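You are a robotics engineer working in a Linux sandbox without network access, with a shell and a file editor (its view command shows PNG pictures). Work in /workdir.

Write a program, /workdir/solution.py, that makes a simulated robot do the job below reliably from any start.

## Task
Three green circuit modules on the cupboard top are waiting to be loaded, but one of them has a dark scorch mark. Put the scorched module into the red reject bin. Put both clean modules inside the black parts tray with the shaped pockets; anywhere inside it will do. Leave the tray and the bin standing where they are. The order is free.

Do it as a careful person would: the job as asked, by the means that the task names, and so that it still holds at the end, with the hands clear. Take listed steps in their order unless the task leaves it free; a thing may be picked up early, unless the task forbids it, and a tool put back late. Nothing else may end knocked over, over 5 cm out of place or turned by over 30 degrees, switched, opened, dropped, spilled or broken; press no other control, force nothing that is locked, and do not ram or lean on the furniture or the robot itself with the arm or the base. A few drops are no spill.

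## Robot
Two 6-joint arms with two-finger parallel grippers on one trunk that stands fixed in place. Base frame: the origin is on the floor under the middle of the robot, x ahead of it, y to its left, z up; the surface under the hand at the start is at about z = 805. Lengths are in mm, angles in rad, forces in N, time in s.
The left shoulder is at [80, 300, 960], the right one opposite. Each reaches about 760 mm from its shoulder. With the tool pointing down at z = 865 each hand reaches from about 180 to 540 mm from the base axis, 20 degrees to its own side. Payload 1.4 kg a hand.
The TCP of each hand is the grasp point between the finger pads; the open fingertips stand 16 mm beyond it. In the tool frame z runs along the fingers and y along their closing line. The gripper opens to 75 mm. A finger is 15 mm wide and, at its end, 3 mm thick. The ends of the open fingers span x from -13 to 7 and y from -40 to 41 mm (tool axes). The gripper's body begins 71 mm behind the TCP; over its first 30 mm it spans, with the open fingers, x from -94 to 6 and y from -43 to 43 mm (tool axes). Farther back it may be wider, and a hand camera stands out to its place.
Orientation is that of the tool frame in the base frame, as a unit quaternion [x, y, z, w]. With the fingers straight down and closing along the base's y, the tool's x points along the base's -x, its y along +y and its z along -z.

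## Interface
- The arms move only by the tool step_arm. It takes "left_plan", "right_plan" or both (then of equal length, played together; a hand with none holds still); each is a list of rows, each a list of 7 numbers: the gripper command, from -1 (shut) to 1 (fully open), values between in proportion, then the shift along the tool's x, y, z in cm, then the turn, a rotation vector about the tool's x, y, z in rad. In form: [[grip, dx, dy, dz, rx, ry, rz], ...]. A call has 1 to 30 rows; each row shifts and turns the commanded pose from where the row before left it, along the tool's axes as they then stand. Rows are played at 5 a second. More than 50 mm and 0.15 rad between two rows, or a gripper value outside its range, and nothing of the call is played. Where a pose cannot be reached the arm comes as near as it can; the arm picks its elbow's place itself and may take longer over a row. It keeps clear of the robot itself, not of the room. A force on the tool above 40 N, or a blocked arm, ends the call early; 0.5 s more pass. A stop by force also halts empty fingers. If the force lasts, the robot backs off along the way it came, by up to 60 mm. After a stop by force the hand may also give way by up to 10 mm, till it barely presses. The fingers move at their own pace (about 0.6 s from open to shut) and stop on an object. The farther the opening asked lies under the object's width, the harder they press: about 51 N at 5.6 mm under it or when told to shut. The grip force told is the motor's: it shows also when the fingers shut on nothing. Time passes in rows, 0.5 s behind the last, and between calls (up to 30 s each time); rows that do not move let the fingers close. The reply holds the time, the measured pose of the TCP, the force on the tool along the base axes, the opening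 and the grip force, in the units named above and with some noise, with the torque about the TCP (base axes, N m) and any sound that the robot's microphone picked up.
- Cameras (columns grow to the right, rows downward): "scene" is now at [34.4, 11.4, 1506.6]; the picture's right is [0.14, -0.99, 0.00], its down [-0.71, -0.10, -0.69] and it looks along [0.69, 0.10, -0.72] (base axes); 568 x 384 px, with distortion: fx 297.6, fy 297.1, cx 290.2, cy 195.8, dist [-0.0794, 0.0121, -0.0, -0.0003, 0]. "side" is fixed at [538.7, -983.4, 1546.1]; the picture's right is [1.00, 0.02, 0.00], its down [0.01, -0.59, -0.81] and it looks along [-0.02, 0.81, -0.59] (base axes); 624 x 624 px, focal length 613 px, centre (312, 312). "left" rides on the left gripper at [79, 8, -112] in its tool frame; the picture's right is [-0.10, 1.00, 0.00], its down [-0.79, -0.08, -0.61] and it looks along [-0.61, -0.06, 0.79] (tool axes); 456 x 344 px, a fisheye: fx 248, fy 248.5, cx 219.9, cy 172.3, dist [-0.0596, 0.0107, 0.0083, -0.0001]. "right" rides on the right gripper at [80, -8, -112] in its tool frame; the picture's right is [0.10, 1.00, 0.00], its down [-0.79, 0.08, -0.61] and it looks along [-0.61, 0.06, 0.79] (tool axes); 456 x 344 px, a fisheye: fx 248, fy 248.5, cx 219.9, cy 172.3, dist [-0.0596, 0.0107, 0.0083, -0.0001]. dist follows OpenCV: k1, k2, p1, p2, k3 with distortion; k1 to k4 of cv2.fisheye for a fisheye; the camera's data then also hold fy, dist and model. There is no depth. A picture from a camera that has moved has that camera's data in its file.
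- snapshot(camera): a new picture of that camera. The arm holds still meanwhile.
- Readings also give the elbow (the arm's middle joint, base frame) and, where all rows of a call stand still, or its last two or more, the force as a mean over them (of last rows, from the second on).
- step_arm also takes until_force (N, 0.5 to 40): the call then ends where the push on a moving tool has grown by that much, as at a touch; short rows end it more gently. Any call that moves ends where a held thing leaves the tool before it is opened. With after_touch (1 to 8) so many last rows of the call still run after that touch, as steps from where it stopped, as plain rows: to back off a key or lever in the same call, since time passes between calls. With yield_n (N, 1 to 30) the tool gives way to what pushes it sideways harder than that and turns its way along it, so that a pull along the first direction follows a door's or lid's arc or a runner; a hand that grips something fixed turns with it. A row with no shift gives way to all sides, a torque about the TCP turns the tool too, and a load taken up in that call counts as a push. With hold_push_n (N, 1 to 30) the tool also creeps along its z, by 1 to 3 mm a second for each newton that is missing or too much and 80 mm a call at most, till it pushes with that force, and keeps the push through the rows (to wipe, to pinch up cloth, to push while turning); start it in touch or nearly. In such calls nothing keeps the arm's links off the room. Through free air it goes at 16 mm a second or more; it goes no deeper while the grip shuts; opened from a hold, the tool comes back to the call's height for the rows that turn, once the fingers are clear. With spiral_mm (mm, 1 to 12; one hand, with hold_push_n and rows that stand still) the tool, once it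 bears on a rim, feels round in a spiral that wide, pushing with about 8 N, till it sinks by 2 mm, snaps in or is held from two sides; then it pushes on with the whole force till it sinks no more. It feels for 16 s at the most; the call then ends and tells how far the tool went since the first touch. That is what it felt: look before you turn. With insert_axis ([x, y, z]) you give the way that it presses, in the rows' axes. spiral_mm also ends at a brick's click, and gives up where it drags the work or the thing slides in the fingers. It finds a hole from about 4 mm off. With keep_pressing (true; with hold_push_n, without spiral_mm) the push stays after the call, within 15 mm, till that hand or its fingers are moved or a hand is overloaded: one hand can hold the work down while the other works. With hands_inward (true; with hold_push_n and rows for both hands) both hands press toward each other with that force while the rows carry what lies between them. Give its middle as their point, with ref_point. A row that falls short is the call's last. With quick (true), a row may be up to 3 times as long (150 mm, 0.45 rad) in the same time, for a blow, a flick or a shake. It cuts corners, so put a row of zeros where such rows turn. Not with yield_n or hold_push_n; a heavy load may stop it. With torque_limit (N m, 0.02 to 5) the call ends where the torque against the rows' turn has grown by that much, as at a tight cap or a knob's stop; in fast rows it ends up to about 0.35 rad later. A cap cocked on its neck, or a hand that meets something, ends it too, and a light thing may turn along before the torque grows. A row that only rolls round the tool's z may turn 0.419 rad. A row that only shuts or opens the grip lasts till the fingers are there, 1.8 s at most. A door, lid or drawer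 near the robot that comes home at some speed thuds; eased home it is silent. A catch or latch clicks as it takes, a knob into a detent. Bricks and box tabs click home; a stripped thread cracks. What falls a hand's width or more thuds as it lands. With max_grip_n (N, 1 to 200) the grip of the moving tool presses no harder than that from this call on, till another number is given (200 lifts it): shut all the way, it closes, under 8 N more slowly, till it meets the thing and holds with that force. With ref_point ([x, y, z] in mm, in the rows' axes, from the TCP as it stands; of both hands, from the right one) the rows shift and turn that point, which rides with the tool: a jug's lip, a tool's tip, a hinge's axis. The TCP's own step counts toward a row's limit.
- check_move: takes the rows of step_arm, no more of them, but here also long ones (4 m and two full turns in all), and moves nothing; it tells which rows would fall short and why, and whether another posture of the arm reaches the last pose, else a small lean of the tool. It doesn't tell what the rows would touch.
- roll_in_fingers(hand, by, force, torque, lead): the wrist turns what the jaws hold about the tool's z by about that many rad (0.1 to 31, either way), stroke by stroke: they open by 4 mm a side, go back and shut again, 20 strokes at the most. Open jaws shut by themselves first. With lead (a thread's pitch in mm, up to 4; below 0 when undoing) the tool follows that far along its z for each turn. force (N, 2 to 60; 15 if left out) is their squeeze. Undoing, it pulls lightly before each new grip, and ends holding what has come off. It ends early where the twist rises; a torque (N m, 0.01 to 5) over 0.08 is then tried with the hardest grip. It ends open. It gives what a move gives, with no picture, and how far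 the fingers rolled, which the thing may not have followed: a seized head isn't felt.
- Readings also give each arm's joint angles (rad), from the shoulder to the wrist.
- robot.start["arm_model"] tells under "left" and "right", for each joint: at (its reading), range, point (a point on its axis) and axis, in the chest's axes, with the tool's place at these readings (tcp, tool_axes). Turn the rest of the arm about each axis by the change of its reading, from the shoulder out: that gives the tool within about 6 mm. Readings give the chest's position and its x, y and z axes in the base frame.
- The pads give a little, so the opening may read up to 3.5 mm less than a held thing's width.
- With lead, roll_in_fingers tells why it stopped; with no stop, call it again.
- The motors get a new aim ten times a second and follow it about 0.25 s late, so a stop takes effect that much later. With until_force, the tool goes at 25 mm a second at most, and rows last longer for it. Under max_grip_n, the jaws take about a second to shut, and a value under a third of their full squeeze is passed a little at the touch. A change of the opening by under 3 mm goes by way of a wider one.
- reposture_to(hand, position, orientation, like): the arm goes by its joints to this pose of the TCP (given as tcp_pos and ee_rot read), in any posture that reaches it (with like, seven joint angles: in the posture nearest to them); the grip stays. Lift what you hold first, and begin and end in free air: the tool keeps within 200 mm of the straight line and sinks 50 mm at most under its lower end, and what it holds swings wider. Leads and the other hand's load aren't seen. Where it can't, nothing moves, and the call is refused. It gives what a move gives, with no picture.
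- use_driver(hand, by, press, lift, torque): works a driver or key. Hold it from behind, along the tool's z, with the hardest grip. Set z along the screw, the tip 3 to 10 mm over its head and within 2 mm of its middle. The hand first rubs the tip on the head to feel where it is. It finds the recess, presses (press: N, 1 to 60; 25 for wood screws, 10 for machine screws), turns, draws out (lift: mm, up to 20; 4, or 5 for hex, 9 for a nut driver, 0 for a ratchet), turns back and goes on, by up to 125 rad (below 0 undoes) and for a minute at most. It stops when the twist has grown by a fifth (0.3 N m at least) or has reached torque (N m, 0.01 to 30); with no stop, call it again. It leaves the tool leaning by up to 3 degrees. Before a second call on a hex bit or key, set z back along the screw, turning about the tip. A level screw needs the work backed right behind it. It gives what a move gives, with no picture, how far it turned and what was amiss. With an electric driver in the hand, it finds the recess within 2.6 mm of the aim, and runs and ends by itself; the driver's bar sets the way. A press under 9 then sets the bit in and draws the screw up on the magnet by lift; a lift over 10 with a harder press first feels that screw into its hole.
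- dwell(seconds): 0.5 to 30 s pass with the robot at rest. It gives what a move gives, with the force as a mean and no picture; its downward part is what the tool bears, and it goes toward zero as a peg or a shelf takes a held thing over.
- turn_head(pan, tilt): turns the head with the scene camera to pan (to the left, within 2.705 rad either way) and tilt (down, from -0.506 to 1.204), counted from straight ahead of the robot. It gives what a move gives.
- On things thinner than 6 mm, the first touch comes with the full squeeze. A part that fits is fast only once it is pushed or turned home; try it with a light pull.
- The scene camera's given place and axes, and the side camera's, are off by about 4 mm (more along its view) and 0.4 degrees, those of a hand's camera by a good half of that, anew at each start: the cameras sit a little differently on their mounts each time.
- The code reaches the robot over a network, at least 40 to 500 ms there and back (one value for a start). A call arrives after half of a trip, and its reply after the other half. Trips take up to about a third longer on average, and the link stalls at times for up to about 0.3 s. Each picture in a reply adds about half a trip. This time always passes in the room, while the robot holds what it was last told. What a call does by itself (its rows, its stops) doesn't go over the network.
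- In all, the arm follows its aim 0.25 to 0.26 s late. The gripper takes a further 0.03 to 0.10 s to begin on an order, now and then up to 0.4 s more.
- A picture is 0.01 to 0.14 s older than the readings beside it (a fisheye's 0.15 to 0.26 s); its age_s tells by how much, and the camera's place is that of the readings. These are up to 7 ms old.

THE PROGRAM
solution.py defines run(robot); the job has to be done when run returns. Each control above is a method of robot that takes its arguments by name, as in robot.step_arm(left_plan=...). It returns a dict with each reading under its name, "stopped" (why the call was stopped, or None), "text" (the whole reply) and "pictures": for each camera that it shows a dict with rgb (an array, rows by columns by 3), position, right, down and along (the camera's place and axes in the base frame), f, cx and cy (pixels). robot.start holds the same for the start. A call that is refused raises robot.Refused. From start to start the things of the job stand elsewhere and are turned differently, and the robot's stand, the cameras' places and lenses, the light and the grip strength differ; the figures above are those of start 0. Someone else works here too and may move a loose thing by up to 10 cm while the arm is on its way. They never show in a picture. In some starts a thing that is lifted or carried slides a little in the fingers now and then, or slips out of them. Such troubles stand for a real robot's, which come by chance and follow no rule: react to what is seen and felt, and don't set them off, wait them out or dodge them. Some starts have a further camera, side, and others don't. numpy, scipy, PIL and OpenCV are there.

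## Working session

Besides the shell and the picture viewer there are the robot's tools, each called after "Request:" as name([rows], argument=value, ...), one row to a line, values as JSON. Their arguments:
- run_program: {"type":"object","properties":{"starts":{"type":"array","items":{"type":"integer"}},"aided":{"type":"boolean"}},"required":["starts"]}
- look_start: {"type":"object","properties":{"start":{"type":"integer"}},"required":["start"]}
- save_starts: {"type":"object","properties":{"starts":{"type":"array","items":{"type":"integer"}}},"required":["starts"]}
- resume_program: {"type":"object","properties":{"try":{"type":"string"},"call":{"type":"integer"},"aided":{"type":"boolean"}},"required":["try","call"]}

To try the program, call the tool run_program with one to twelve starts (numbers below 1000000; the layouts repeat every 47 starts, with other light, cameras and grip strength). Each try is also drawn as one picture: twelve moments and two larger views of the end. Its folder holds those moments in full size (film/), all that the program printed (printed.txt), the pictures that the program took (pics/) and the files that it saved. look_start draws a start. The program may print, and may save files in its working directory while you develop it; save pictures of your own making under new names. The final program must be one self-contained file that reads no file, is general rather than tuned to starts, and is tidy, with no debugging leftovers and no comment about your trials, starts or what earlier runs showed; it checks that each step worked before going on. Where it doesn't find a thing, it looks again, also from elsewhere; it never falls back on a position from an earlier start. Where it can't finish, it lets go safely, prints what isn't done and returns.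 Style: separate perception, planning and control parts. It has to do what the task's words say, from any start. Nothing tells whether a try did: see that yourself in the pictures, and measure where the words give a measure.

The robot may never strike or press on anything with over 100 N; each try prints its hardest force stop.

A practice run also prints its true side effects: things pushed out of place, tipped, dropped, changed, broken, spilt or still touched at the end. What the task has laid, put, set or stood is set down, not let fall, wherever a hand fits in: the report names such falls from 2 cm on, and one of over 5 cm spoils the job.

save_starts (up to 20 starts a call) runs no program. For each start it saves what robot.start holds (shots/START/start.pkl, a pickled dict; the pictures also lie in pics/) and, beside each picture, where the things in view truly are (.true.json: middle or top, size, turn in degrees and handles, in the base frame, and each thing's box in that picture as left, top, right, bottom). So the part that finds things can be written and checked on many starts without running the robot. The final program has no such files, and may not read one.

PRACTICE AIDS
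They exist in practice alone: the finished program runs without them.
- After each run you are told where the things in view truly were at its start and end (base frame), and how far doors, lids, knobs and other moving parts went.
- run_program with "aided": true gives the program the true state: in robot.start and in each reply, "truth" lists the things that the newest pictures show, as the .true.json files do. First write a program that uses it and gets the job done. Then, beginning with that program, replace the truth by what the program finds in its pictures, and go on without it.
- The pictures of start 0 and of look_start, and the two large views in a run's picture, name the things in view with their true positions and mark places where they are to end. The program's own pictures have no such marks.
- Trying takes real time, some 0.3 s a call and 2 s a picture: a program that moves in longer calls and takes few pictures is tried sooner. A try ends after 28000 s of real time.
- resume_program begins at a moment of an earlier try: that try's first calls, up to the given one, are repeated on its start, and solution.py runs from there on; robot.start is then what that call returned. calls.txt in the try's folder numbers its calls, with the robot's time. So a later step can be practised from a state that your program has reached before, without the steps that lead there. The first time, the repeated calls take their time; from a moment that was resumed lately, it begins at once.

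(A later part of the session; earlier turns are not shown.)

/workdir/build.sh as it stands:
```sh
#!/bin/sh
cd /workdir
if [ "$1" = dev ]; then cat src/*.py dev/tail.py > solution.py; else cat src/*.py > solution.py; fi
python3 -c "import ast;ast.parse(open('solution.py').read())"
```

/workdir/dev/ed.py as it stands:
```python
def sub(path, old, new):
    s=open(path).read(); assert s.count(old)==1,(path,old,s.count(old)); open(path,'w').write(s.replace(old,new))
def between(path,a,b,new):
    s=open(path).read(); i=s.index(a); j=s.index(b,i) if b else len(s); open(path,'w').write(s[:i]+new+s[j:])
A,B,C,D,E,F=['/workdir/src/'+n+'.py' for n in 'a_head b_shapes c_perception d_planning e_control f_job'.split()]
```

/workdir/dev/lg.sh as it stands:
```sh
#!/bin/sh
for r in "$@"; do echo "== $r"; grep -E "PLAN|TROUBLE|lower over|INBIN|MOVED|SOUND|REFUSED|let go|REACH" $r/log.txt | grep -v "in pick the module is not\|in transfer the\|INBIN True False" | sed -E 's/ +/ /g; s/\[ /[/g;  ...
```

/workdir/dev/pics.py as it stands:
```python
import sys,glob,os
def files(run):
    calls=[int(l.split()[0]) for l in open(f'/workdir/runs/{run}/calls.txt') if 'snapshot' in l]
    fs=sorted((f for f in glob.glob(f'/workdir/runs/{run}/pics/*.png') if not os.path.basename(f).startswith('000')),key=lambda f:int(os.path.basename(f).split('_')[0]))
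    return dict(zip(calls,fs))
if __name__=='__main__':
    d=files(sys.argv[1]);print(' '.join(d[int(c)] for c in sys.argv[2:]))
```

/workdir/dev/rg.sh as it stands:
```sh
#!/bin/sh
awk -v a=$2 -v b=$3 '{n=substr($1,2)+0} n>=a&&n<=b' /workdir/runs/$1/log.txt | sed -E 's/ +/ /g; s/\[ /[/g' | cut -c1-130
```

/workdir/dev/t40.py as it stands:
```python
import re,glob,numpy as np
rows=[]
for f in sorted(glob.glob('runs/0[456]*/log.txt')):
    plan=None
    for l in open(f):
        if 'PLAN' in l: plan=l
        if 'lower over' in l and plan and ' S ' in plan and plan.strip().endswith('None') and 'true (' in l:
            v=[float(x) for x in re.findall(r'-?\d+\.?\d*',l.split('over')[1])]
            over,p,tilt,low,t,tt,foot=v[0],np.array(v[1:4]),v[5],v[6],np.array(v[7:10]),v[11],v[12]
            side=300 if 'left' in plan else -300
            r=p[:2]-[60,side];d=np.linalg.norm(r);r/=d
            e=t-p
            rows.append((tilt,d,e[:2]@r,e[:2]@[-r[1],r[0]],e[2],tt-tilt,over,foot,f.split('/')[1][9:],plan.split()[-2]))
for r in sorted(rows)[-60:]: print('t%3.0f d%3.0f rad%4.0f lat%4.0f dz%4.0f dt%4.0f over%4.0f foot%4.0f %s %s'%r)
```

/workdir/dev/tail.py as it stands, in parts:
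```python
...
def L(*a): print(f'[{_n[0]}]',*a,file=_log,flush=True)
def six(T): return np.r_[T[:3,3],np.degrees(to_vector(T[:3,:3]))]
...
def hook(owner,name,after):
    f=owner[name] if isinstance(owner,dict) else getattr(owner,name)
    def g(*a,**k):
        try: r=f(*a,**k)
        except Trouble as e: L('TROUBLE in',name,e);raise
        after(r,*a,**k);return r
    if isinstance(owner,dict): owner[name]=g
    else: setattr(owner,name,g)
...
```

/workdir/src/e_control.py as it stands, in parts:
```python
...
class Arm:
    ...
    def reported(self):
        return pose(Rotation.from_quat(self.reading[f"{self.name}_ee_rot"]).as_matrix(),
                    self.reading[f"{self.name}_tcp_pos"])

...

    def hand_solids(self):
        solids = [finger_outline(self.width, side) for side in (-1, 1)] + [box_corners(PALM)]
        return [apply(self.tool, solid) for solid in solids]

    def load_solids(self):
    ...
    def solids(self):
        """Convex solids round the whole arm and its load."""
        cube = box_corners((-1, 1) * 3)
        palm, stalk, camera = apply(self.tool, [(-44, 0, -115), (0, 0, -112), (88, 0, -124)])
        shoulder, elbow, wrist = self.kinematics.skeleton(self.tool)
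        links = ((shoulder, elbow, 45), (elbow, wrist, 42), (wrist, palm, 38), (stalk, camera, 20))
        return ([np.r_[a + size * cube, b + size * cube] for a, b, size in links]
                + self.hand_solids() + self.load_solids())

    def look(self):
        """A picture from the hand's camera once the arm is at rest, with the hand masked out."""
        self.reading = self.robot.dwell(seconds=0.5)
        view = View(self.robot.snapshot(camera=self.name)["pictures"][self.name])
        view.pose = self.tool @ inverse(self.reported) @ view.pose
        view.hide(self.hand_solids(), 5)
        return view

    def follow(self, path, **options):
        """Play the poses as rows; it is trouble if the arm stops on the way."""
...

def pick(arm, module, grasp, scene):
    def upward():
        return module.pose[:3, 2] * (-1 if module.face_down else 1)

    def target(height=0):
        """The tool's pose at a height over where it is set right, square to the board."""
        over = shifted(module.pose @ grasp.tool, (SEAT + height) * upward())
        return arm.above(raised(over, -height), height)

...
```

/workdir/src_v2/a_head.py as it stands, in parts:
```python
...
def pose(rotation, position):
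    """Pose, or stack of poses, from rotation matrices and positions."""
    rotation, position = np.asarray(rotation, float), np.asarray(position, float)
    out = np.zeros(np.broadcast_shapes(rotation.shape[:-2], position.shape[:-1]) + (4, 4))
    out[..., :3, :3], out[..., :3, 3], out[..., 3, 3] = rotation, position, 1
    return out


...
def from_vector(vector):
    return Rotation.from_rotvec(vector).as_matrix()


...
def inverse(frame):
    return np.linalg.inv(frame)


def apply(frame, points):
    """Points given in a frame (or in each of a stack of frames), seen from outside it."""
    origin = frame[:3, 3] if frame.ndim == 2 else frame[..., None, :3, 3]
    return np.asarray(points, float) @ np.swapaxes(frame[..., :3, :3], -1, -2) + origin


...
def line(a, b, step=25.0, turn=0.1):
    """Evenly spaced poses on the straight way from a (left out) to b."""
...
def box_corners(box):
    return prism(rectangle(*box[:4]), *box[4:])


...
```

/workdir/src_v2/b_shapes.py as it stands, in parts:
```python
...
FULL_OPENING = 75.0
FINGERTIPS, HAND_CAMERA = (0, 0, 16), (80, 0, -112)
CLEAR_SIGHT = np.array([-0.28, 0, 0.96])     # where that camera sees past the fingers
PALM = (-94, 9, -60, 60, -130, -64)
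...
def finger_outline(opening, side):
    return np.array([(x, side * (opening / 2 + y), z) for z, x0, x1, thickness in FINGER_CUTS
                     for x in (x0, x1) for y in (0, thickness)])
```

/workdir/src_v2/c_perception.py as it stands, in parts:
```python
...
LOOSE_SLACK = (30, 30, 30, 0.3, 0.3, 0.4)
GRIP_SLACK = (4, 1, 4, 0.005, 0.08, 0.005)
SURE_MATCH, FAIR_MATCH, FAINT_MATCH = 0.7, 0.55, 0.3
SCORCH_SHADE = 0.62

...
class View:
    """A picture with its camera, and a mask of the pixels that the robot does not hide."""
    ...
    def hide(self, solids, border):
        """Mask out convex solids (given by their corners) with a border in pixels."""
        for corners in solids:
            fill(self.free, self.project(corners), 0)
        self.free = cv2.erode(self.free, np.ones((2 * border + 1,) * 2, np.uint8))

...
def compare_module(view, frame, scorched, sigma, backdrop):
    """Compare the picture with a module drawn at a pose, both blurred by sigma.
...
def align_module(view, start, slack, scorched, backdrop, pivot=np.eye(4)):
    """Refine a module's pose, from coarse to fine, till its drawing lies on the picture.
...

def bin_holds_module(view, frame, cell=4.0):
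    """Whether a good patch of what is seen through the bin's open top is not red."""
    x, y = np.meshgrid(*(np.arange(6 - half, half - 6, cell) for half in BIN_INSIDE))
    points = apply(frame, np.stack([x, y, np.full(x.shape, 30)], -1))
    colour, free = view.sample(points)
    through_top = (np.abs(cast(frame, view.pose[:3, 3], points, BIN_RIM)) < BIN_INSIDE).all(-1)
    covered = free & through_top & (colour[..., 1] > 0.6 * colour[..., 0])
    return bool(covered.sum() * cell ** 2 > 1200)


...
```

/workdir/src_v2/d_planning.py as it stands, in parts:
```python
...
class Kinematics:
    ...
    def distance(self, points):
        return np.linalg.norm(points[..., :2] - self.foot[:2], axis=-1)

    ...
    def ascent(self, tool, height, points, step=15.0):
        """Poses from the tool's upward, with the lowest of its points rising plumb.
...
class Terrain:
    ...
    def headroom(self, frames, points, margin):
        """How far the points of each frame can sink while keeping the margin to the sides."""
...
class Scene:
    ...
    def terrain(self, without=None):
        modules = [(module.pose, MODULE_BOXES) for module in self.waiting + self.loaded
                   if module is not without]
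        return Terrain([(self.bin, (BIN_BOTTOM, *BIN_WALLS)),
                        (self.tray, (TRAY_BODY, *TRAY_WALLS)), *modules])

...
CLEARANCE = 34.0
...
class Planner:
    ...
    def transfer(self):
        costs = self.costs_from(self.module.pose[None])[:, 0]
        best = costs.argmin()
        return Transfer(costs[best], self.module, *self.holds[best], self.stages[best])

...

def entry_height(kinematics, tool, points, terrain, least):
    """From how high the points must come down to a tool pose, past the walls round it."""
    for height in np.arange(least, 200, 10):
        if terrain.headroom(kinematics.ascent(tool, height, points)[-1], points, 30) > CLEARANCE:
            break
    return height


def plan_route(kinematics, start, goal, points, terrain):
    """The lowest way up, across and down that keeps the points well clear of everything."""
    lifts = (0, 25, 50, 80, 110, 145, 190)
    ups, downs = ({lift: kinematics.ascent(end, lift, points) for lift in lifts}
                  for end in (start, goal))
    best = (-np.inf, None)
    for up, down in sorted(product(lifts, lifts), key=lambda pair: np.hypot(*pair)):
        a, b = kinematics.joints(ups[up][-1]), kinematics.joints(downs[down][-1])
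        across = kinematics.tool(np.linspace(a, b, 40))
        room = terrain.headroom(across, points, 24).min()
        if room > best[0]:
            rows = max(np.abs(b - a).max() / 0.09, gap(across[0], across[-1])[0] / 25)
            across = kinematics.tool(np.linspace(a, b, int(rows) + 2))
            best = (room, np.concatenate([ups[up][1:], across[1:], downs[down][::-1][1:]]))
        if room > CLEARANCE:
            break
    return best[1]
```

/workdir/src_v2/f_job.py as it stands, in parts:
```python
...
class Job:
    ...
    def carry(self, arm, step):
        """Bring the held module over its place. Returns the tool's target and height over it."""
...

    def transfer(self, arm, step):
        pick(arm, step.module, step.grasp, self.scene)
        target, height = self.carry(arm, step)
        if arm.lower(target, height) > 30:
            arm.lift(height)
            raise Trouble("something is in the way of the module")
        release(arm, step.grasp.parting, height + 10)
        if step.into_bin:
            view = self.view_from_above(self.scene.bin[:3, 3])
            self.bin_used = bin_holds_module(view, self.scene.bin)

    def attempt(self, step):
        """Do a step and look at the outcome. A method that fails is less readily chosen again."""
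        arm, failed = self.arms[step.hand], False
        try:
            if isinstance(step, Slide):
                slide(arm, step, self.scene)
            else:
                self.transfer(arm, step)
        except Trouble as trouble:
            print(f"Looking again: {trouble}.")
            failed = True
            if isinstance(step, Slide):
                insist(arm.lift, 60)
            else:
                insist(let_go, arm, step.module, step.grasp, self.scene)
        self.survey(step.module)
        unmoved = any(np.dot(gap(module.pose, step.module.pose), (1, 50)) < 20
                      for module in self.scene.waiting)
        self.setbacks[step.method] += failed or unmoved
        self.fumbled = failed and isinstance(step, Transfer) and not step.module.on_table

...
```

View /workdir/view/over.png

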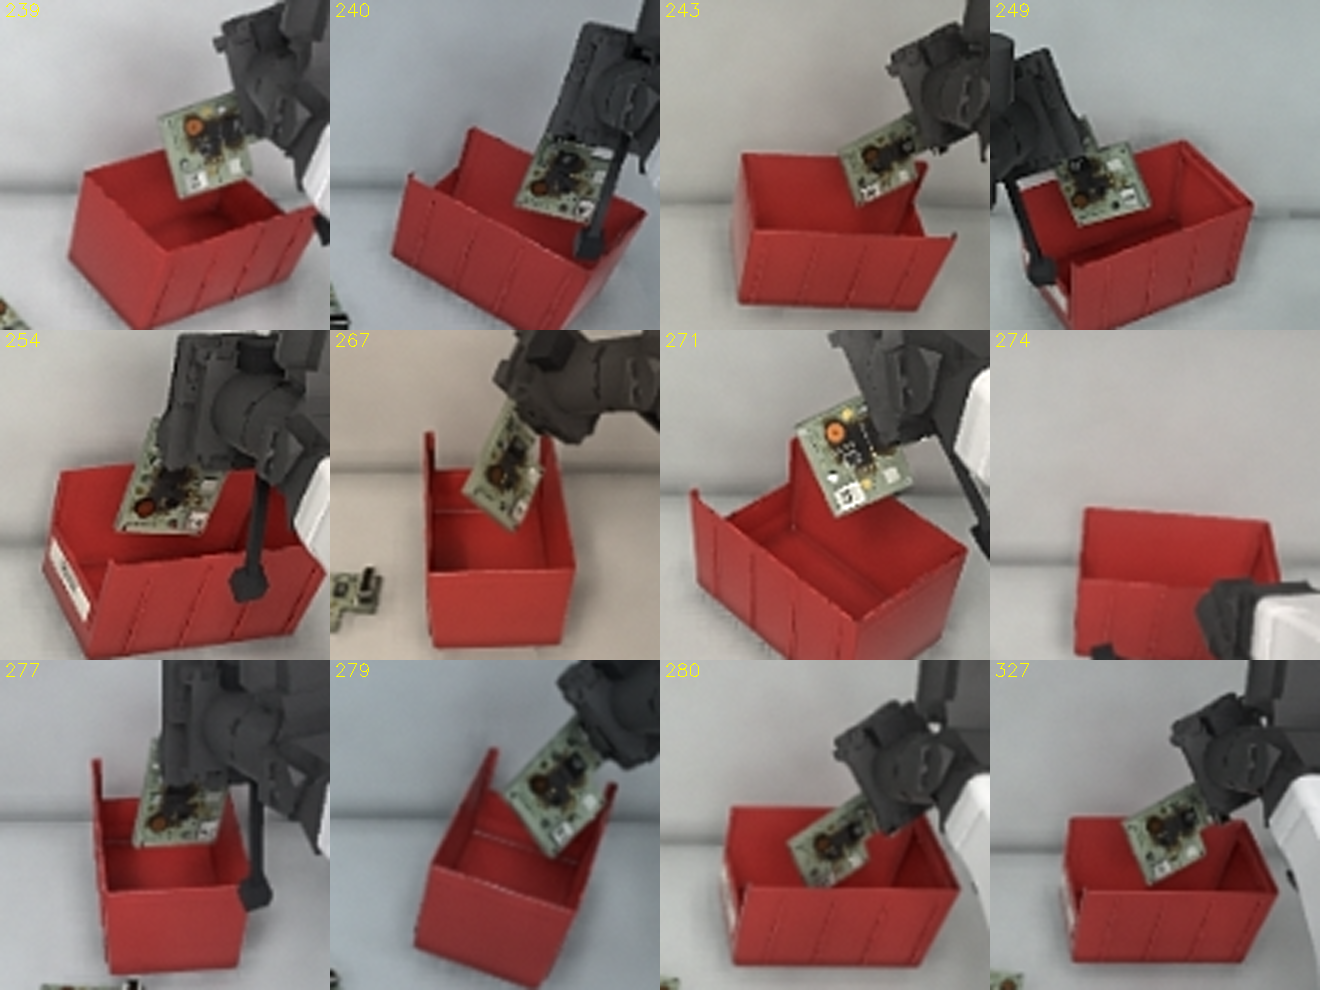

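```bash
cd /workdir && cp -r src src_v3 && cd dev && python3 - <<'E'
from ed import *
sub(C,'''GRIP_SLACK = (4, 1, 4, 0.005, 0.08, 0.005)
''','''GRIP_SLACK = (4, 1, 4, 0.005, 0.08, 0.005)
WRIST_SLACK = (0.5, 0.5, 0.5, 0.2, 0.2, 0.06)
''')
sub(B,'''FINGERTIPS, HAND_CAMERA = (0, 0, 16), (80, 0, -112)''','''FINGERTIPS, HAND_CAMERA, WRIST = (0, 0, 16), (80, 0, -112), (-44, 0, -220)''')
sub(C,'''def bin_holds_module(''','''def find_sagged(view, tool, held, scorched, most):
    """A held module, seen from afar, where the hand may be bent at the wrist by up to an angle."""
    wrist, angles = pose(np.eye(3), WRIST), np.arange(-most, most + 0.01, 0.02)
    starts = [tool @ wrist @ pose(from_vector((x, y, 0)), np.zeros(3)) @ inverse(wrist) @ held
              for x, y in product(angles, angles) if np.hypot(x, y) < most + 0.01]
    start = max(starts, key=lambda start: compare_module(view, start, scorched, 5, None)[0])
    return align_module(view, start, WRIST_SLACK, scorched, None, inverse(held) @ wrist)


def bin_holds_module(''')
sub(E,'''    def hand_solids(self):
        solids = [finger_outline(self.width, side) for side in (-1, 1)] + [box_corners(PALM)]
        return [apply(self.tool, solid) for solid in solids]
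''','''    def hand_solids(self, tool):
        solids = [finger_outline(self.width, side) for side in (-1, 1)] + [box_corners(PALM)]
        return [apply(tool, solid) for solid in solids]
''')
sub(E,'''+ self.hand_solids() + self''','''+ self.hand_solids(self.tool) + self''')
sub(E,'''view.hide(self.hand_solids(), 5)''','''view.hide(self.hand_solids(self.tool), 5)''')
sub(E,'''def pick(arm, module, grasp, scene):''','''def make_up_for_sag(arm, module):
    """See with the head's camera where the held module truly is, and bring it where it belongs."""
    picture = arm.robot.snapshot(camera="scene")["pictures"]["scene"]
    tool, aim = arm.tool, arm.aim
    for most in (0.2, 0.04):
        view = View(picture)
        view.hide(arm.hand_solids(tool), 1)
        seen = find_sagged(view, tool, arm.held, module.scorched, most)
        tool = seen.pose @ inverse(arm.held)
    if seen.match > FAIR_MATCH and seen.seen > 0.35:
        arm.kinematics.skew = arm.kinematics.skew @ inverse(arm.tool) @ tool
        arm.follow(line(arm.aim, aim, 10))


def pick(arm, module, grasp, scene):''')
sub(D,'''def entry_height(''','''def clearance(kinematics, tools, points, terrain, margin):
    """Headroom of the tool's points, less what the hand may sag when it is far out."""
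    sag = 0.2 * (kinematics.distance(tools[..., :3, 3]) - 560).clip(0)
    return terrain.headroom(tools, points, margin) - sag


def entry_height(''')
sub(D,'''    for height in np.arange(least, 200, 10):
        if terrain.headroom(kinematics.ascent(tool, height, points)[-1], points, 30) > CLEARANCE:
''','''    for height in np.arange(least, 200, 10):
        entry = kinematics.ascent(tool, height, points)[-1]
        if clearance(kinematics, entry, points, terrain, 30) > CLEARANCE:
''')
sub(D,'''room = terrain.headroom(across, points, 24).min()''','''room = clearance(kinematics, across, points, terrain, 24).min()''')
sub(F,'''    def transfer(self, arm, step):
        pick(arm, step.module, step.grasp, self.scene)
        target, height = self.carry(arm, step)
        if arm.lower''','''    def put_down(self, arm, step, target, height):
        if step.into_bin:
            make_up_for_sag(arm, step.module)
        if arm.lower''')
sub(F,'''    def attempt(self, step):''','''    def transfer(self, arm, step):
        pick(arm, step.module, step.grasp, self.scene)
        skew = arm.kinematics.skew
        try:
            self.put_down(arm, step, *self.carry(arm, step))
        finally:
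            arm.kinematics.skew = skew     # the sag that is seen over the bin holds only there

    def attempt(self, step):''')
E
cat >> tail.py <<'E'
import pickle
def _sg(r,view,tool,held,sc,most):
    L('SAG m%.2f s%.2f'%(r.match,r.seen),r.pose[:3,3]-(tool@held)[:3,3],six(inverse(tool)@r.pose@inverse(held))[3:])
hook(G,'find_sagged',_sg)
_mk=make_up_for_sag
def make_up_for_sag(arm,module):
    s=_R[0].snapshot(camera='scene');tr=[t for t in s.get('truth',[]) if 'scorched' in t['name']]
    pickle.dump((s['pictures']['scene'],arm.tool,arm.held,arm.width,tr,arm.solids()[:4]),open(f'sag{_n[0]}.pkl','wb'))
    before=arm.reported[:3,3];_mk(arm,module)
E
cd .. && ./build.sh dev
```

```text
(no output)
```

Request:
run_program(starts=[280,327,277,254,248,250,286,287,288,289,299,316], aided=true)

```text
start 280: the program ran to its end; ended at 268 s after 185 calls; force stops 0; side effects: none; picture: runs/063_start280/film.png
truly, at the start (base frame, mm): scorched control module middle [426.0, -207.0, 820.0], turned 89.0 degrees; red reject bin middle [784.0, -318.0, 867.0], turned -180.0 degrees; control module middle [442.0, -90.0, 820.0], turned 105.0 degrees; high parts tray middle [559.0, 273.0, 847.0], turned 61.0 degrees; control module middle [639.0, -85.0, 820.0], turned 79.0 degrees
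truly, at the end (base frame, mm): scorched control module middle [803.0, -308.0, 824.0], turned 174.0 degrees; red reject bin middle [784.0, -318.0, 867.0], turned 180.0 degrees; control module middle [510.0, 356.0, 886.0], turned 110.0 degrees; high parts tray middle [559.0, 273.0, 847.0], turned 61.0 degrees; control module middle [491.0, 205.0, 886.0], turned -161.0 degrees
truly, parts that move: right stock cupboard door turns from 0 (shut) to 88 (open) degrees: 0 at the start, 0 to 0 on the way, 0 at the end
Looking again: the module is not where it was seen.
All three modules are sorted.

start 327: the program ran to its end; ended at 302 s after 181 calls; force stops 0; side effects: none; picture: runs/063_start327/film.png
truly, at the start (base frame, mm): scorched control module middle [426.0, -207.0, 820.0], turned 89.0 degrees; red reject bin middle [784.0, -318.0, 867.0], turned -180.0 degrees; control module middle [442.0, -90.0, 820.0], turned 105.0 degrees; high parts tray middle [559.0, 273.0, 847.0], turned 61.0 degrees; control module middle [639.0, -85.0, 820.0], turned 79.0 degrees
truly, at the end (base frame, mm): scorched control module middle [775.0, -305.0, 824.0], turned 173.0 degrees; red reject bin middle [784.0, -318.0, 867.0], turned -180.0 degrees; control module middle [513.0, 358.0, 886.0], turned 111.0 degrees; high parts tray middle [559.0, 273.0, 847.0], turned 61.0 degrees; control module middle [490.0, 212.0, 886.0], turned -161.0 degrees
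truly, parts that move: right stock cupboard door turns from 0 (shut) to 88 (open) degrees: 0 at the start, 0 to 0 on the way, 0 at the end
Looking again: the module is not where it was seen.
All three modules are sorted.

start 277: the program ran to its end; ended at 351 s after 183 calls; force stops 0; side effects: none; picture: runs/063_start277/film.png
truly, at the start (base frame, mm): scorched control module middle [441.0, -81.0, 820.0], turned 50.0 degrees; red reject bin middle [789.0, -43.0, 867.0], turned 95.0 degrees; control module middle [432.0, 99.0, 820.0], turned -112.0 degrees; high parts tray middle [570.0, 539.0, 847.0], turned -29.0 degrees; control module middle [606.0, 39.0, 820.0], turned 177.0 degrees
truly, at the end (base frame, mm): scorched control module middle [789.0, -34.0, 824.0], turned -71.0 degrees; red reject bin middle [789.0, -43.0, 867.0], turned 95.0 degrees; control module middle [485.0, 538.0, 886.0], turned 105.0 degrees; high parts tray middle [570.0, 539.0, 847.0], turned -30.0 degrees; control module middle [601.0, 426.0, 883.0], turned -176.0 degrees
Looking again: the module is not where it was seen.
Looking again: the module is out of reach for this grasp.
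All three modules are sorted.

start 254: the program ran to its end; ended at 329 s after 185 calls; force stops 0; side effects: none; picture: runs/063_start254/film.png
truly, at the start (base frame, mm): scorched control module middle [369.0, -381.0, 820.0], turned -89.0 degrees; red reject bin middle [806.0, -372.0, 867.0], turned -170.0 degrees; control module middle [437.0, -149.0, 820.0], turned 121.0 degrees; high parts tray middle [583.0, 282.0, 847.0], turned -134.0 degrees; control module middle [637.0, -158.0, 820.0], turned -76.0 degrees
truly, at the end (base frame, mm): scorched control module middle [808.0, -337.0, 865.0], turned -83.0 degrees; red reject bin middle [806.0, -372.0, 867.0], turned -169.0 degrees; control module middle [554.0, 215.0, 886.0], turned -176.0 degrees; high parts tray middle [583.0, 282.0, 847.0], turned -135.0 degrees; control module middle [564.0, 384.0, 886.0], turned 82.0 degrees
Looking again: the module is not where it was seen.
All three modules are sorted.

start 248: the program ran to its end; ended at 241 s after 165 calls; force stops 0; side effects: none; picture: runs/063_start248/film.png
truly, at the start (base frame, mm): scorched control module middle [407.0, -98.0, 820.0], turned -162.0 degrees; red reject bin middle [716.0, -123.0, 867.0], turned 9.0 degrees; control module middle [356.0, 80.0, 820.0], turned -81.0 degrees; high parts tray middle [600.0, 505.0, 847.0], turned 120.0 degrees; control module middle [606.0, 113.0, 820.0], turned -59.0 degrees
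truly, at the end (base frame, mm): scorched control module middle [738.0, -142.0, 852.0], turned -14.0 degrees; red reject bin middle [719.0, -125.0, 867.0], turned 10.0 degrees; control module middle [518.0, 540.0, 886.0], turned 78.0 degrees; high parts tray middle [600.0, 505.0, 847.0], turned 120.0 degrees; control module middle [565.0, 396.0, 886.0], turned 170.0 degrees
truly, parts that move: middle stock cupboard door turns from 0 (shut) to 88 (open) degrees: 0 at the start, 0 to 0 on the way, 0 at the end
Looking again: the module is not in the fingers as it should be.
All three modules are sorted.

start 250: the program ran to its end; ended at 385 s after 241 calls; force stops 0; side effects: none; picture: runs/063_start250/film.png
truly, at the start (base frame, mm): scorched control module middle [391.0, -288.0, 820.0], turned 54.0 degrees; red reject bin middle [549.0, -469.0, 867.0], turned -88.0 degrees; control module middle [369.0, -120.0, 820.0], turned -110.0 degrees; high parts tray middle [597.0, 214.0, 847.0], turned -89.0 degrees; control module middle [569.0, -161.0, 820.0], turned 57.0 degrees
truly, at the end (base frame, mm): scorched control module middle [538.0, -473.0, 824.0], turned -87.0 degrees; red reject bin middle [549.0, -469.0, 867.0], turned -88.0 degrees; control module middle [520.0, 138.0, 884.0], turned 132.0 degrees; high parts tray middle [597.0, 214.0, 847.0], turned -89.0 degrees; control module middle [566.0, 280.0, 886.0], turned 45.0 degrees
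Looking again: the module is not in the fingers as it should be.
All three modules are sorted.

start 286: the program ran to its end; ended at 407 s after 267 calls; force stops 0; side effects: none; picture: runs/063_start286/film.png
truly, at the start (base frame, mm): scorched control module middle [446.0, -392.0, 820.0], turned -137.0 degrees; red reject bin middle [802.0, -375.0, 867.0], turned 25.0 degrees; control module middle [468.0, -227.0, 820.0], turned -122.0 degrees; high parts tray middle [609.0, 213.0, 847.0], turned -97.0 degrees; control module middle [684.0, -138.0, 820.0], turned 118.0 degrees
truly, at the end (base frame, mm): scorched control module middle [811.0, -373.0, 824.0], turned -161.0 degrees; red reject bin middle [802.0, -375.0, 867.0], turned 25.0 degrees; control module middle [538.0, 153.0, 886.0], turned 124.0 degrees; high parts tray middle [609.0, 213.0, 847.0], turned -97.0 degrees; control module middle [594.0, 307.0, 886.0], turned 39.0 degrees
All three modules are sorted.

start 287: the program ran to its end; ended at 299 s after 191 calls; force stops 0; side effects: none; picture: runs/063_start287/film.png
truly, at the start (base frame, mm): scorched control module middle [429.0, -434.0, 820.0], turned -8.0 degrees; red reject bin middle [778.0, -421.0, 867.0], turned 135.0 degrees; control module middle [465.0, -221.0, 820.0], turned 101.0 degrees; high parts tray middle [601.0, 161.0, 847.0], turned -21.0 degrees; control module middle [710.0, -168.0, 820.0], turned 98.0 degrees
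truly, at the end (base frame, mm): red reject bin middle [778.0, -421.0, 867.0], turned 135.0 degrees; control module middle [560.0, 250.0, 886.0], turned 111.0 degrees; high parts tray middle [601.0, 161.0, 847.0], turned -21.0 degrees; control module middle [538.0, 101.0, 885.0], turned -162.0 degrees
truly, parts that move: right stock cupboard door turns from 0 (shut) to 88 (open) degrees: 0 at the start, 0 to 0 on the way, 0 at the end
Looking again: the module is not where it was seen.
All three modules are sorted.

start 288: the program ran to its end; ended at 219 s after 144 calls; force stops 0; side effects: none; picture: runs/063_start288/film.png
truly, at the start (base frame, mm): scorched control module middle [377.0, -40.0, 820.0], turned 109.0 degrees; red reject bin middle [716.0, -147.0, 867.0], turned 72.0 degrees; control module middle [371.0, 113.0, 820.0], turned 12.0 degrees; high parts tray middle [577.0, 448.0, 847.0], turned 90.0 degrees; control module middle [639.0, 87.0, 820.0], turned 177.0 degrees
truly, at the end (base frame, mm): scorched control module middle [691.0, -139.0, 824.0], turned -119.0 degrees; red reject bin middle [716.0, -147.0, 867.0], turned 72.0 degrees; control module middle [520.0, 492.0, 886.0], turned 51.0 degrees; high parts tray middle [577.0, 448.0, 847.0], turned 90.0 degrees; control module middle [616.0, 382.0, 886.0], turned 136.0 degrees
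truly, parts that move: middle stock cupboard door turns from 0 (shut) to 88 (open) degrees: 0 at the start, 0 to 0 on the way, 0 at the end
All three modules are sorted.

start 289: the program ran to its end; ended at 214 s after 139 calls; force stops 0; side effects: none; picture: runs/063_start289/film.png
truly, at the start (base frame, mm): scorched control module middle [461.0, -116.0, 820.0], turned 93.0 degrees; red reject bin middle [662.0, -183.0, 867.0], turned 156.0 degrees; control module middle [431.0, 59.0, 820.0], turned 77.0 degrees; high parts tray middle [681.0, 482.0, 847.0], turned -85.0 degrees; control module middle [683.0, 69.0, 820.0], turned 44.0 degrees
truly, at the end (base frame, mm): scorched control module middle [656.0, -214.0, 824.0], turned -21.0 degrees; red reject bin middle [662.0, -183.0, 867.0], turned 156.0 degrees; control module middle [603.0, 434.0, 886.0], turned 140.0 degrees; high parts tray middle [681.0, 482.0, 847.0], turned -85.0 degrees; control module middle [640.0, 584.0, 886.0], turned 90.0 degrees
truly, parts that move: middle stock cupboard door turns from 0 (shut) to 88 (open) degrees: 0 at the start, 0 to 0 on the way, 0 at the end
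All three modules are sorted.

start 299: the program ran to its end; ended at 256 s after 169 calls; force stops 0; side effects: none; picture: runs/063_start299/film.png
truly, at the start (base frame, mm): scorched control module middle [418.0, -467.0, 820.0], turned -149.0 degrees; red reject bin middle [680.0, -501.0, 867.0], turned -108.0 degrees; control module middle [411.0, -321.0, 820.0], turned 65.0 degrees; high parts tray middle [543.0, 145.0, 847.0], turned 52.0 degrees; control module middle [641.0, -274.0, 820.0], turned -95.0 degrees
truly, at the end (base frame, mm): scorched control module middle [651.0, -496.0, 824.0], turned -121.0 degrees; red reject bin middle [680.0, -501.0, 867.0], turned -108.0 degrees; control module middle [451.0, 146.0, 886.0], turned 93.0 degrees; high parts tray middle [543.0, 145.0, 847.0], turned 52.0 degrees; control module middle [572.0, 192.0, 886.0], turned 7.0 degrees
truly, parts that move: right stock cupboard door turns from 0 (shut) to 88 (open) degrees: 0 at the start, 0 to 0 on the way, 0 at the end
All three modules are sorted.

start 316: the program ran to its end; ended at 292 s after 185 calls; force stops 0; side effects: none; picture: runs/063_start316/film.png
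truly, at the start (base frame, mm): scorched control module middle [437.0, -284.0, 820.0], turned -153.0 degrees; red reject bin middle [689.0, -343.0, 867.0], turned -178.0 degrees; control module middle [452.0, 18.0, 820.0], turned 73.0 degrees; high parts tray middle [476.0, 323.0, 847.0], turned 92.0 degrees; control module middle [670.0, -128.0, 820.0], turned -95.0 degrees
truly, at the end (base frame, mm): scorched control module middle [704.0, -329.0, 824.0], turned 178.0 degrees; red reject bin middle [689.0, -343.0, 867.0], turned -178.0 degrees; control module middle [420.0, 252.0, 886.0], turned -130.0 degrees; high parts tray middle [476.0, 323.0, 847.0], turned 92.0 degrees; control module middle [442.0, 404.0, 886.0], turned 49.0 degrees
All three modules are sorted.
```

```bash
cd /workdir; for r in runs/063_*; do echo -n "${r#runs/063_start} "; grep SAG $r/log.txt | sed -E 's/ +/ /g; s/\[ /[/g; s/^\[[0-9]+\] SAG//' | tr '\n' '|'; echo; done; sed -i "s#runs/0\[456\]\*#runs/'+__import__('sys').argv[1]+'*#" dev/t40.py; python3 dev/t40.py 063; sh dev/lg.sh runs/063_start248 | head -14
```

```text
248 
250  m0.85 s0.89 [5.2 10. -0.6] [-1.3 2.3 -0.5]| m0.83 s0.87 [-0.2 0.1 -0. ] [0.1 0. 0. ]|
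254  m0.77 s0.60 [-11.2 2.1 -15.6] [-0. 3.8 2.3]| m0.77 s0.53 [-0. 0.2 -0. ] [-0. -0. -0.]|
277  m0.79 s0.40 [-8.3 -2.5 -13. ] [-0. 3.2 -0.9]| m0.78 s0.32 [-0.1 0.4 0. ] [-0.1 0. -0.1]|
280  m0.76 s0.66 [-27.7 -6.5 -29.9] [-2.9 8. -2.3]| m0.77 s0.52 [-0.2 -0.9 -0.1] [0.3 0.2 0.5]|
286  m0.86 s0.45 [-8.5 -3.8 -10.5] [0.1 3.1 0.5]| m0.86 s0.42 [0. -0. 0.] [0. 0. 0.]|
287  m0.59 s0.57 [0.4 7.1 -2.1] [-0.8 0.8 1.7]| m0.59 s0.57 [-0. -0.1 -0.1] [0.1 -0. 0.3]|
288  m0.78 s0.70 [-4.9 0.6 -3.9] [-1.3 0.6 -0.1]| m0.78 s0.66 [-0. -0.1 -0. ] [0. 0. 0.1]|
289  m0.61 s0.59 [-2.9 7.6 -0.2] [-1.3 1.2 0.5]| m0.59 s0.53 [0. 0. 0.] [-0. 0. -0.1]|
299  m0.75 s0.80 [-3.8 3.7 -2.2] [-1.2 -0.2 0.6]| m0.75 s0.80 [-0. -0. -0.] [0. 0. 0.]|
316  m0.64 s0.77 [-0.2 -1.1 -0.3] [-0.2 -0.3 -1.9]| m0.64 s0.77 [0. -0. -0.] [-0. -0. -0.1]|
327  m0.76 s0.65 [-20.4 -1.8 -25.7] [-3.2 6.1 -0.8]| m0.76 s0.55 [-0. -0.4 -0. ] [0.1 0.1 0.2]|
t  8 d514 rad  -6 lat   6 dz   1 dt  -7 over  -3 foot 809 250 pinch+12
t 26 d591 rad   4 lat -12 dz   2 dt  -3 over  -5 foot 809 289 pinch+12
t 41 d641 rad  -5 lat   6 dz  -1 dt  -4 over  -3 foot 809 316 pinch2+0
t 47 d620 rad  -2 lat  -2 dz  -6 dt   0 over   5 foot 809 299 pinch2+0
t 50 d639 rad   2 lat   1 dz   2 dt  -3 over  -1 foot 809 288 pinch2+0
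t 67 d736 rad   0 lat  -1 dz  -6 dt   4 over   7 foot 809 287 endA+0
t 70 d724 rad  -2 lat  -8 dz   6 dt   2 over  -7 foot 809 286 pinchE+0
t 75 d700 rad   9 lat  -1 dz  -1 dt  -1 over -14 foot 809 327 pinchE-12
t 75 d712 rad  11 lat  -1 dz  -5 dt   2 over -13 foot 809 280 pinchE-12
t 79 d735 rad -21 lat   3 dz  -8 dt   2 over   8 foot 809 277 deep-12
t 85 d743 rad   7 lat  -2 dz  -3 dt   3 over   2 foot 809 254 deep-12
== runs/063_start248
[8] left c [357 82 805 -81] $10 pinch+12 None
[41] lower over -2.094309783259064 pred [518 550 885] yaw 78 tilt 2 low 868 true ([518, 540, 886], 78, 0, [871, 902])
[49] right S [408 -96 805 -161] $36 pinchE+0 None
[67] SOUND heard: thud
[71] TROUBLE in check_hold not in the fingers as it should be
[72] TROUBLE in follow the right arm stopped: stopped in row 1 (right hand): the held thing left the tool; the commanded pose is now the measured one
[72] TROUBLE in let_go the right arm stopped: stopped in row 1 (right hand): the held thing left the tool; the commanded pose is now the measured one
[77] let go
[81] left c [608 116 805 -58] $66 endA+42 [462 79 805 -164]
[115] lower over -3.445014318012227 pred [468 75 816] yaw -164 tilt 2 low 799 true ([464, 73, 820], -164, 0, [805, 835])
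[123] left c [466 75 805 -164 ] $14 pinch2+24 None
[157] lower over -3.9558811331118022 pred [568 401 883] yaw 169 tilt 2 low 867 true ([565, 396, 886], 170, 0, [871, 901])
[165] none
```

```bash
cd /workdir/dev && python3 - <<'E'
from ed import *
sub(E,'''    def hand_solids(self, tool):
        solids = [finger_outline(self.width, side) for side in (-1, 1)] + [box_corners(PALM)]
        return [apply(tool, solid) for solid in solids]
''','''    def hand_solids(self):
        solids = [finger_outline(self.width, side) for side in (-1, 1)] + [box_corners(PALM)]
        return [apply(self.tool, solid) for solid in solids]
''')
sub(E,'''+ self.hand_solids(self.tool) + self''','''+ self.hand_solids() + self''')
sub(E,'''view.hide(self.hand_solids(self.tool), 5)''','''view.hide(self.hand_solids(), 5)''')
sub(E,'''    picture = arm.robot.snapshot(camera="scene")["pictures"]["scene"]
    tool, aim = arm.tool, arm.aim
    for most in (0.2, 0.04):
        view = View(picture)
        view.hide(arm.hand_solids(tool), 1)
        seen = find_sagged(view, tool, arm.held, module.scorched, most)
        tool = seen.pose @ inverse(arm.held)
    if seen.match > FAIR_MATCH and seen.seen > 0.35:
        arm.kinematics.skew = arm.kinematics.skew @ inverse(arm.tool) @ tool
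''','''    view, aim = View(arm.robot.snapshot(camera="scene")["pictures"]["scene"]), arm.aim
    view.hide(arm.hand_solids(), 1)
    seen = find_sagged(view, arm.tool, arm.held, module.scorched)
    if seen.match > FAIR_MATCH and seen.seen > 0.3:
        arm.kinematics.skew = arm.kinematics.skew @ inverse(arm.tool @ arm.held) @ seen.pose
''')
sub(C,'''def find_sagged(view, tool, held, scorched, most):''','''def find_sagged(view, tool, held, scorched, most=0.2):''')
E
sed -i 's/def _sg(r,view,tool,held,sc,most)/def _sg(r,view,tool,held,sc)/' tail.py; cd ..; ./build.sh dev; sh dev/rg.sh 063_start248 58 73; grep -E "INBIN|lower over" runs/063_start287/log.txt | head -5 | cut -c1-170; python3 dev/pics.py 063_start248 65 69 71; cat dev/pics.py | tail -3
```

```text
[59] align m0.80 s0.97 [0.5 -2. -0.2 -0.1 -0.2 0.1]
[59] sight shift [-5.7 -5.8 7.7] skew [1.7 2.8 2. ]
[60] move 2 [452.6 -130.2 840.3] lag [2.1 0.4 5.9] F [2.9, 1.0, 3.5] w 22.2
[61] move 4 [452.9 -130.3 838.7] lag [2.4 0.3 19.3] F [7.2, 2.0, 8.7] w 22.2
[62] move 2 [452.9 -130.6 838.9] lag [2.4 0. 19.5] F [4.6, 1.7, 7.1] w 15.5
[63] move 3 [448.8 -132.5 842.9] lag [-1.7 -1.9 -3.5] F [-3.9, -1.7, -0.6] w 15.5
[64] move 2 [447.8 -132.6 863.3] lag [-2.7 -2. -11.1] F [1.0, -0.4, -4.6] w 15.5
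[66] fingers m0.81 [1.2 -2.5 6.8 -0.7 0.5 1.3]
[66] hold slid 7.066486686310903 w 15.5
[67] SOUND heard: thud
[67] move 27 [711.1 -181.3 1053. ] lag [-1.5 2.3 11.7] F [-14.0, -4.2, -3.4] w 0.2
[71] fingers m0.11 [-36.6 0.1 5.5 0.2 34.9 0.1]
[71] TROUBLE in check_hold the module is not in the fingers as it should be
[71] TROUBLE in transfer the module is not in the fingers as it should be
[72] TROUBLE in follow the right arm stopped: stopped in row 1 (right hand): the held thing left the tool; the commanded pose is n
[72] TROUBLE in let_go the right arm stopped: stopped in row 1 (right hand): the held thing left the tool; the commanded pose is n
[73] move 2 [711.5 -182.1 1048.4] lag [0. 0. -0.2] F [3.0, 1.5, 0.9] w 0.2
[51] lower over 6.847442246387914 pred [ 782.  -442.9  879.4] yaw -117 tilt 67 low 815 true ([782.0, -444.0, 873.0], -111.0, 71, [809.0, 936.0])
[58] INBIN True True
[107] lower over -7.855104491112684 pred [566.1 247.8 880.3] yaw 112 tilt 2 low 863 true ([561.0, 250.0, 887.0], 112.0, 2, [870.0, 904.0])
[146] lower over -2.3360855537857788 pred [ 461.3 -102.6  823. ] yaw 123 tilt 5 low 803 true ([454.0, -111.0, 820.0], 121.0, 0, [805.0, 836.0])
[183] lower over -3.9135250405067836 pred [539.9 100.6 882.5] yaw -162 tilt 0 low 867 true ([534.0, 103.0, 887.0], -162.0, 1, [870.0, 903.0])
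    return dict(zip(calls,fs))
if __name__=='__main__':
    d=files(sys.argv[1]);print(' '.join(d[int(c)] for c in sys.argv[2:]))Traceback (most recent call last):
  File "/workdir/dev/pics.py", line 7, in <module>
    d=files(sys.argv[1]);print(' '.join(d[int(c)] for c in sys.argv[2:]))
                               ~~~~~~~~^^^^^^^^^^^^^^^^^^^^^^^^^^^^^^^^^
  File "/workdir/dev/pics.py", line 7, in <genexpr>
    d=files(sys.argv[1]);print(' '.join(d[int(c)] for c in sys.argv[2:]))
                                        ~^^^^^^^^
KeyError: 65
```

```bash
cd /workdir && cat > dev/t42.py <<'E'
import re,glob,numpy as np,collections
rows=[]
for f in sorted(glob.glob('runs/0[456]*/log.txt')):
    txt=open(f).read().split('] PLAN ')[1:]
    for seg in txt:
        if not seg.startswith('Transfer'): continue
        g=re.search(r'\$\d+ (\S+)',seg).group(1)
        fs=[[float(x) for x in m.split()] for m in re.findall(r'fingers m\S+ \[(.*?)\]',seg)]
        if not fs or 'TROUBLE in pick' in seg: continue
        lost='held thing left' in seg or 'not in the fingers' in seg
        rows.append((g,fs[0][0],fs[0][2],fs[0][4],lost,f.split('/')[1]))
print(len(rows),sum(r[4] for r in rows))
for lo,hi in ((-20,0),(0,2),(2,4),(4,6),(6,8),(8,20)):
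    s=[r for r in rows if lo<=r[2]<hi];print(lo,hi,len(s),sum(r[4] for r in s))
c=collections.defaultdict(list)
for r in rows:c[re.match(r'[a-zA-Z2]+',r[0]).group()].append(r[4])
print({k:(len(v),sum(v)) for k,v in c.items()})
for r in rows:
    if r[4]:print(r[:4],r[5])
E
python3 dev/t42.py
```

```text
243 7
-20 0 105 4
0 2 84 1
2 4 26 0
4 6 14 1
6 8 11 1
8 20 3 0
{'pinch2': (112, 1), 'pinchE': (21, 2), 'endA': (22, 1), 'pinch': (61, 0), 'pinchM': (7, 1), 'endB': (15, 2), 'deep': (5, 0)}
('endB+42', -1.2, -0.8, -0.5) 049_start99
('pinchE+0', 1.8, -1.8, 1.3) 050_start107
('pinch2-12', 1.1, 4.1, -1.0) 052_start114
('pinchM+0', 0.7, -1.6, -0.0) 062_start267
('endB+34', 0.1, -0.1, 0.3) 062_start271
('endA+34', 2.7, 0.3, 0.1) 062_start274
('pinchE+0', 1.2, 6.8, 0.5) 063_start248
```

```bash
cd /workdir && ./build.sh && cp solution.py final_v4.py && cp -r src src_v4 && awk 'length>100' solution.py | head; python3 - <<'E'
import re,collections
s=open('/workdir/solution.py').read()
c=collections.Counter(re.findall(r'[A-Za-z_]\w*',s))
print([n for n in re.findall(r'def (\w+)',s)+re.findall(r'\b[A-Z_]{4,}\b',s) if c[n]<2])
E
sed -n '/^def make_up_for_sag/,/^def pick/p;/^def find_sagged/,/^def bin_holds/p;/def put_down/,/def attempt/p' solution.py
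```

```text
['__post_init__', 'run', 'BORDER_REPLICATE', 'INTER_NEAREST', 'INTER_AREA', 'TM_CCORR', 'BORDER_CONSTANT', 'MORPH_ELLIPSE']
def find_sagged(view, tool, held, scorched, most=0.2):
    """A held module, seen from afar, where the hand may be bent at the wrist by up to an angle."""
    wrist, angles = pose(np.eye(3), WRIST), np.arange(-most, most + 0.01, 0.02)
    starts = [tool @ wrist @ pose(from_vector((x, y, 0)), np.zeros(3)) @ inverse(wrist) @ held
              for x, y in product(angles, angles) if np.hypot(x, y) < most + 0.01]
    start = max(starts, key=lambda start: compare_module(view, start, scorched, 5, None)[0])
    return align_module(view, start, WRIST_SLACK, scorched, None, inverse(held) @ wrist)


def bin_holds_module(view, frame, cell=4.0):
def make_up_for_sag(arm, module):
    """See with the head's camera where the held module truly is, and bring it where it belongs."""
    view, aim = View(arm.robot.snapshot(camera="scene")["pictures"]["scene"]), arm.aim
    view.hide(arm.hand_solids(), 1)
    seen = find_sagged(view, arm.tool, arm.held, module.scorched)
    if seen.match > FAIR_MATCH and seen.seen > 0.3:
        arm.kinematics.skew = arm.kinematics.skew @ inverse(arm.tool @ arm.held) @ seen.pose
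        arm.follow(line(arm.aim, aim, 10))


def pick(arm, module, grasp, scene):
    def put_down(self, arm, step, target, height):
        if step.into_bin:
            make_up_for_sag(arm, step.module)
        if arm.lower(target, height) > 30:
            arm.lift(height)
            raise Trouble("something is in the way of the module")
        release(arm, step.grasp.parting, height + 10)
        if step.into_bin:
            view = self.view_from_above(self.scene.bin[:3, 3])
            self.bin_used = bin_holds_module(view, self.scene.bin)

    def transfer(self, arm, step):
        pick(arm, step.module, step.grasp, self.scene)
        skew = arm.kinematics.skew
        try:
            self.put_down(arm, step, *self.carry(arm, step))
        finally:
            arm.kinematics.skew = skew     # the sag that is seen over the bin holds only there

    def attempt(self, step):
```

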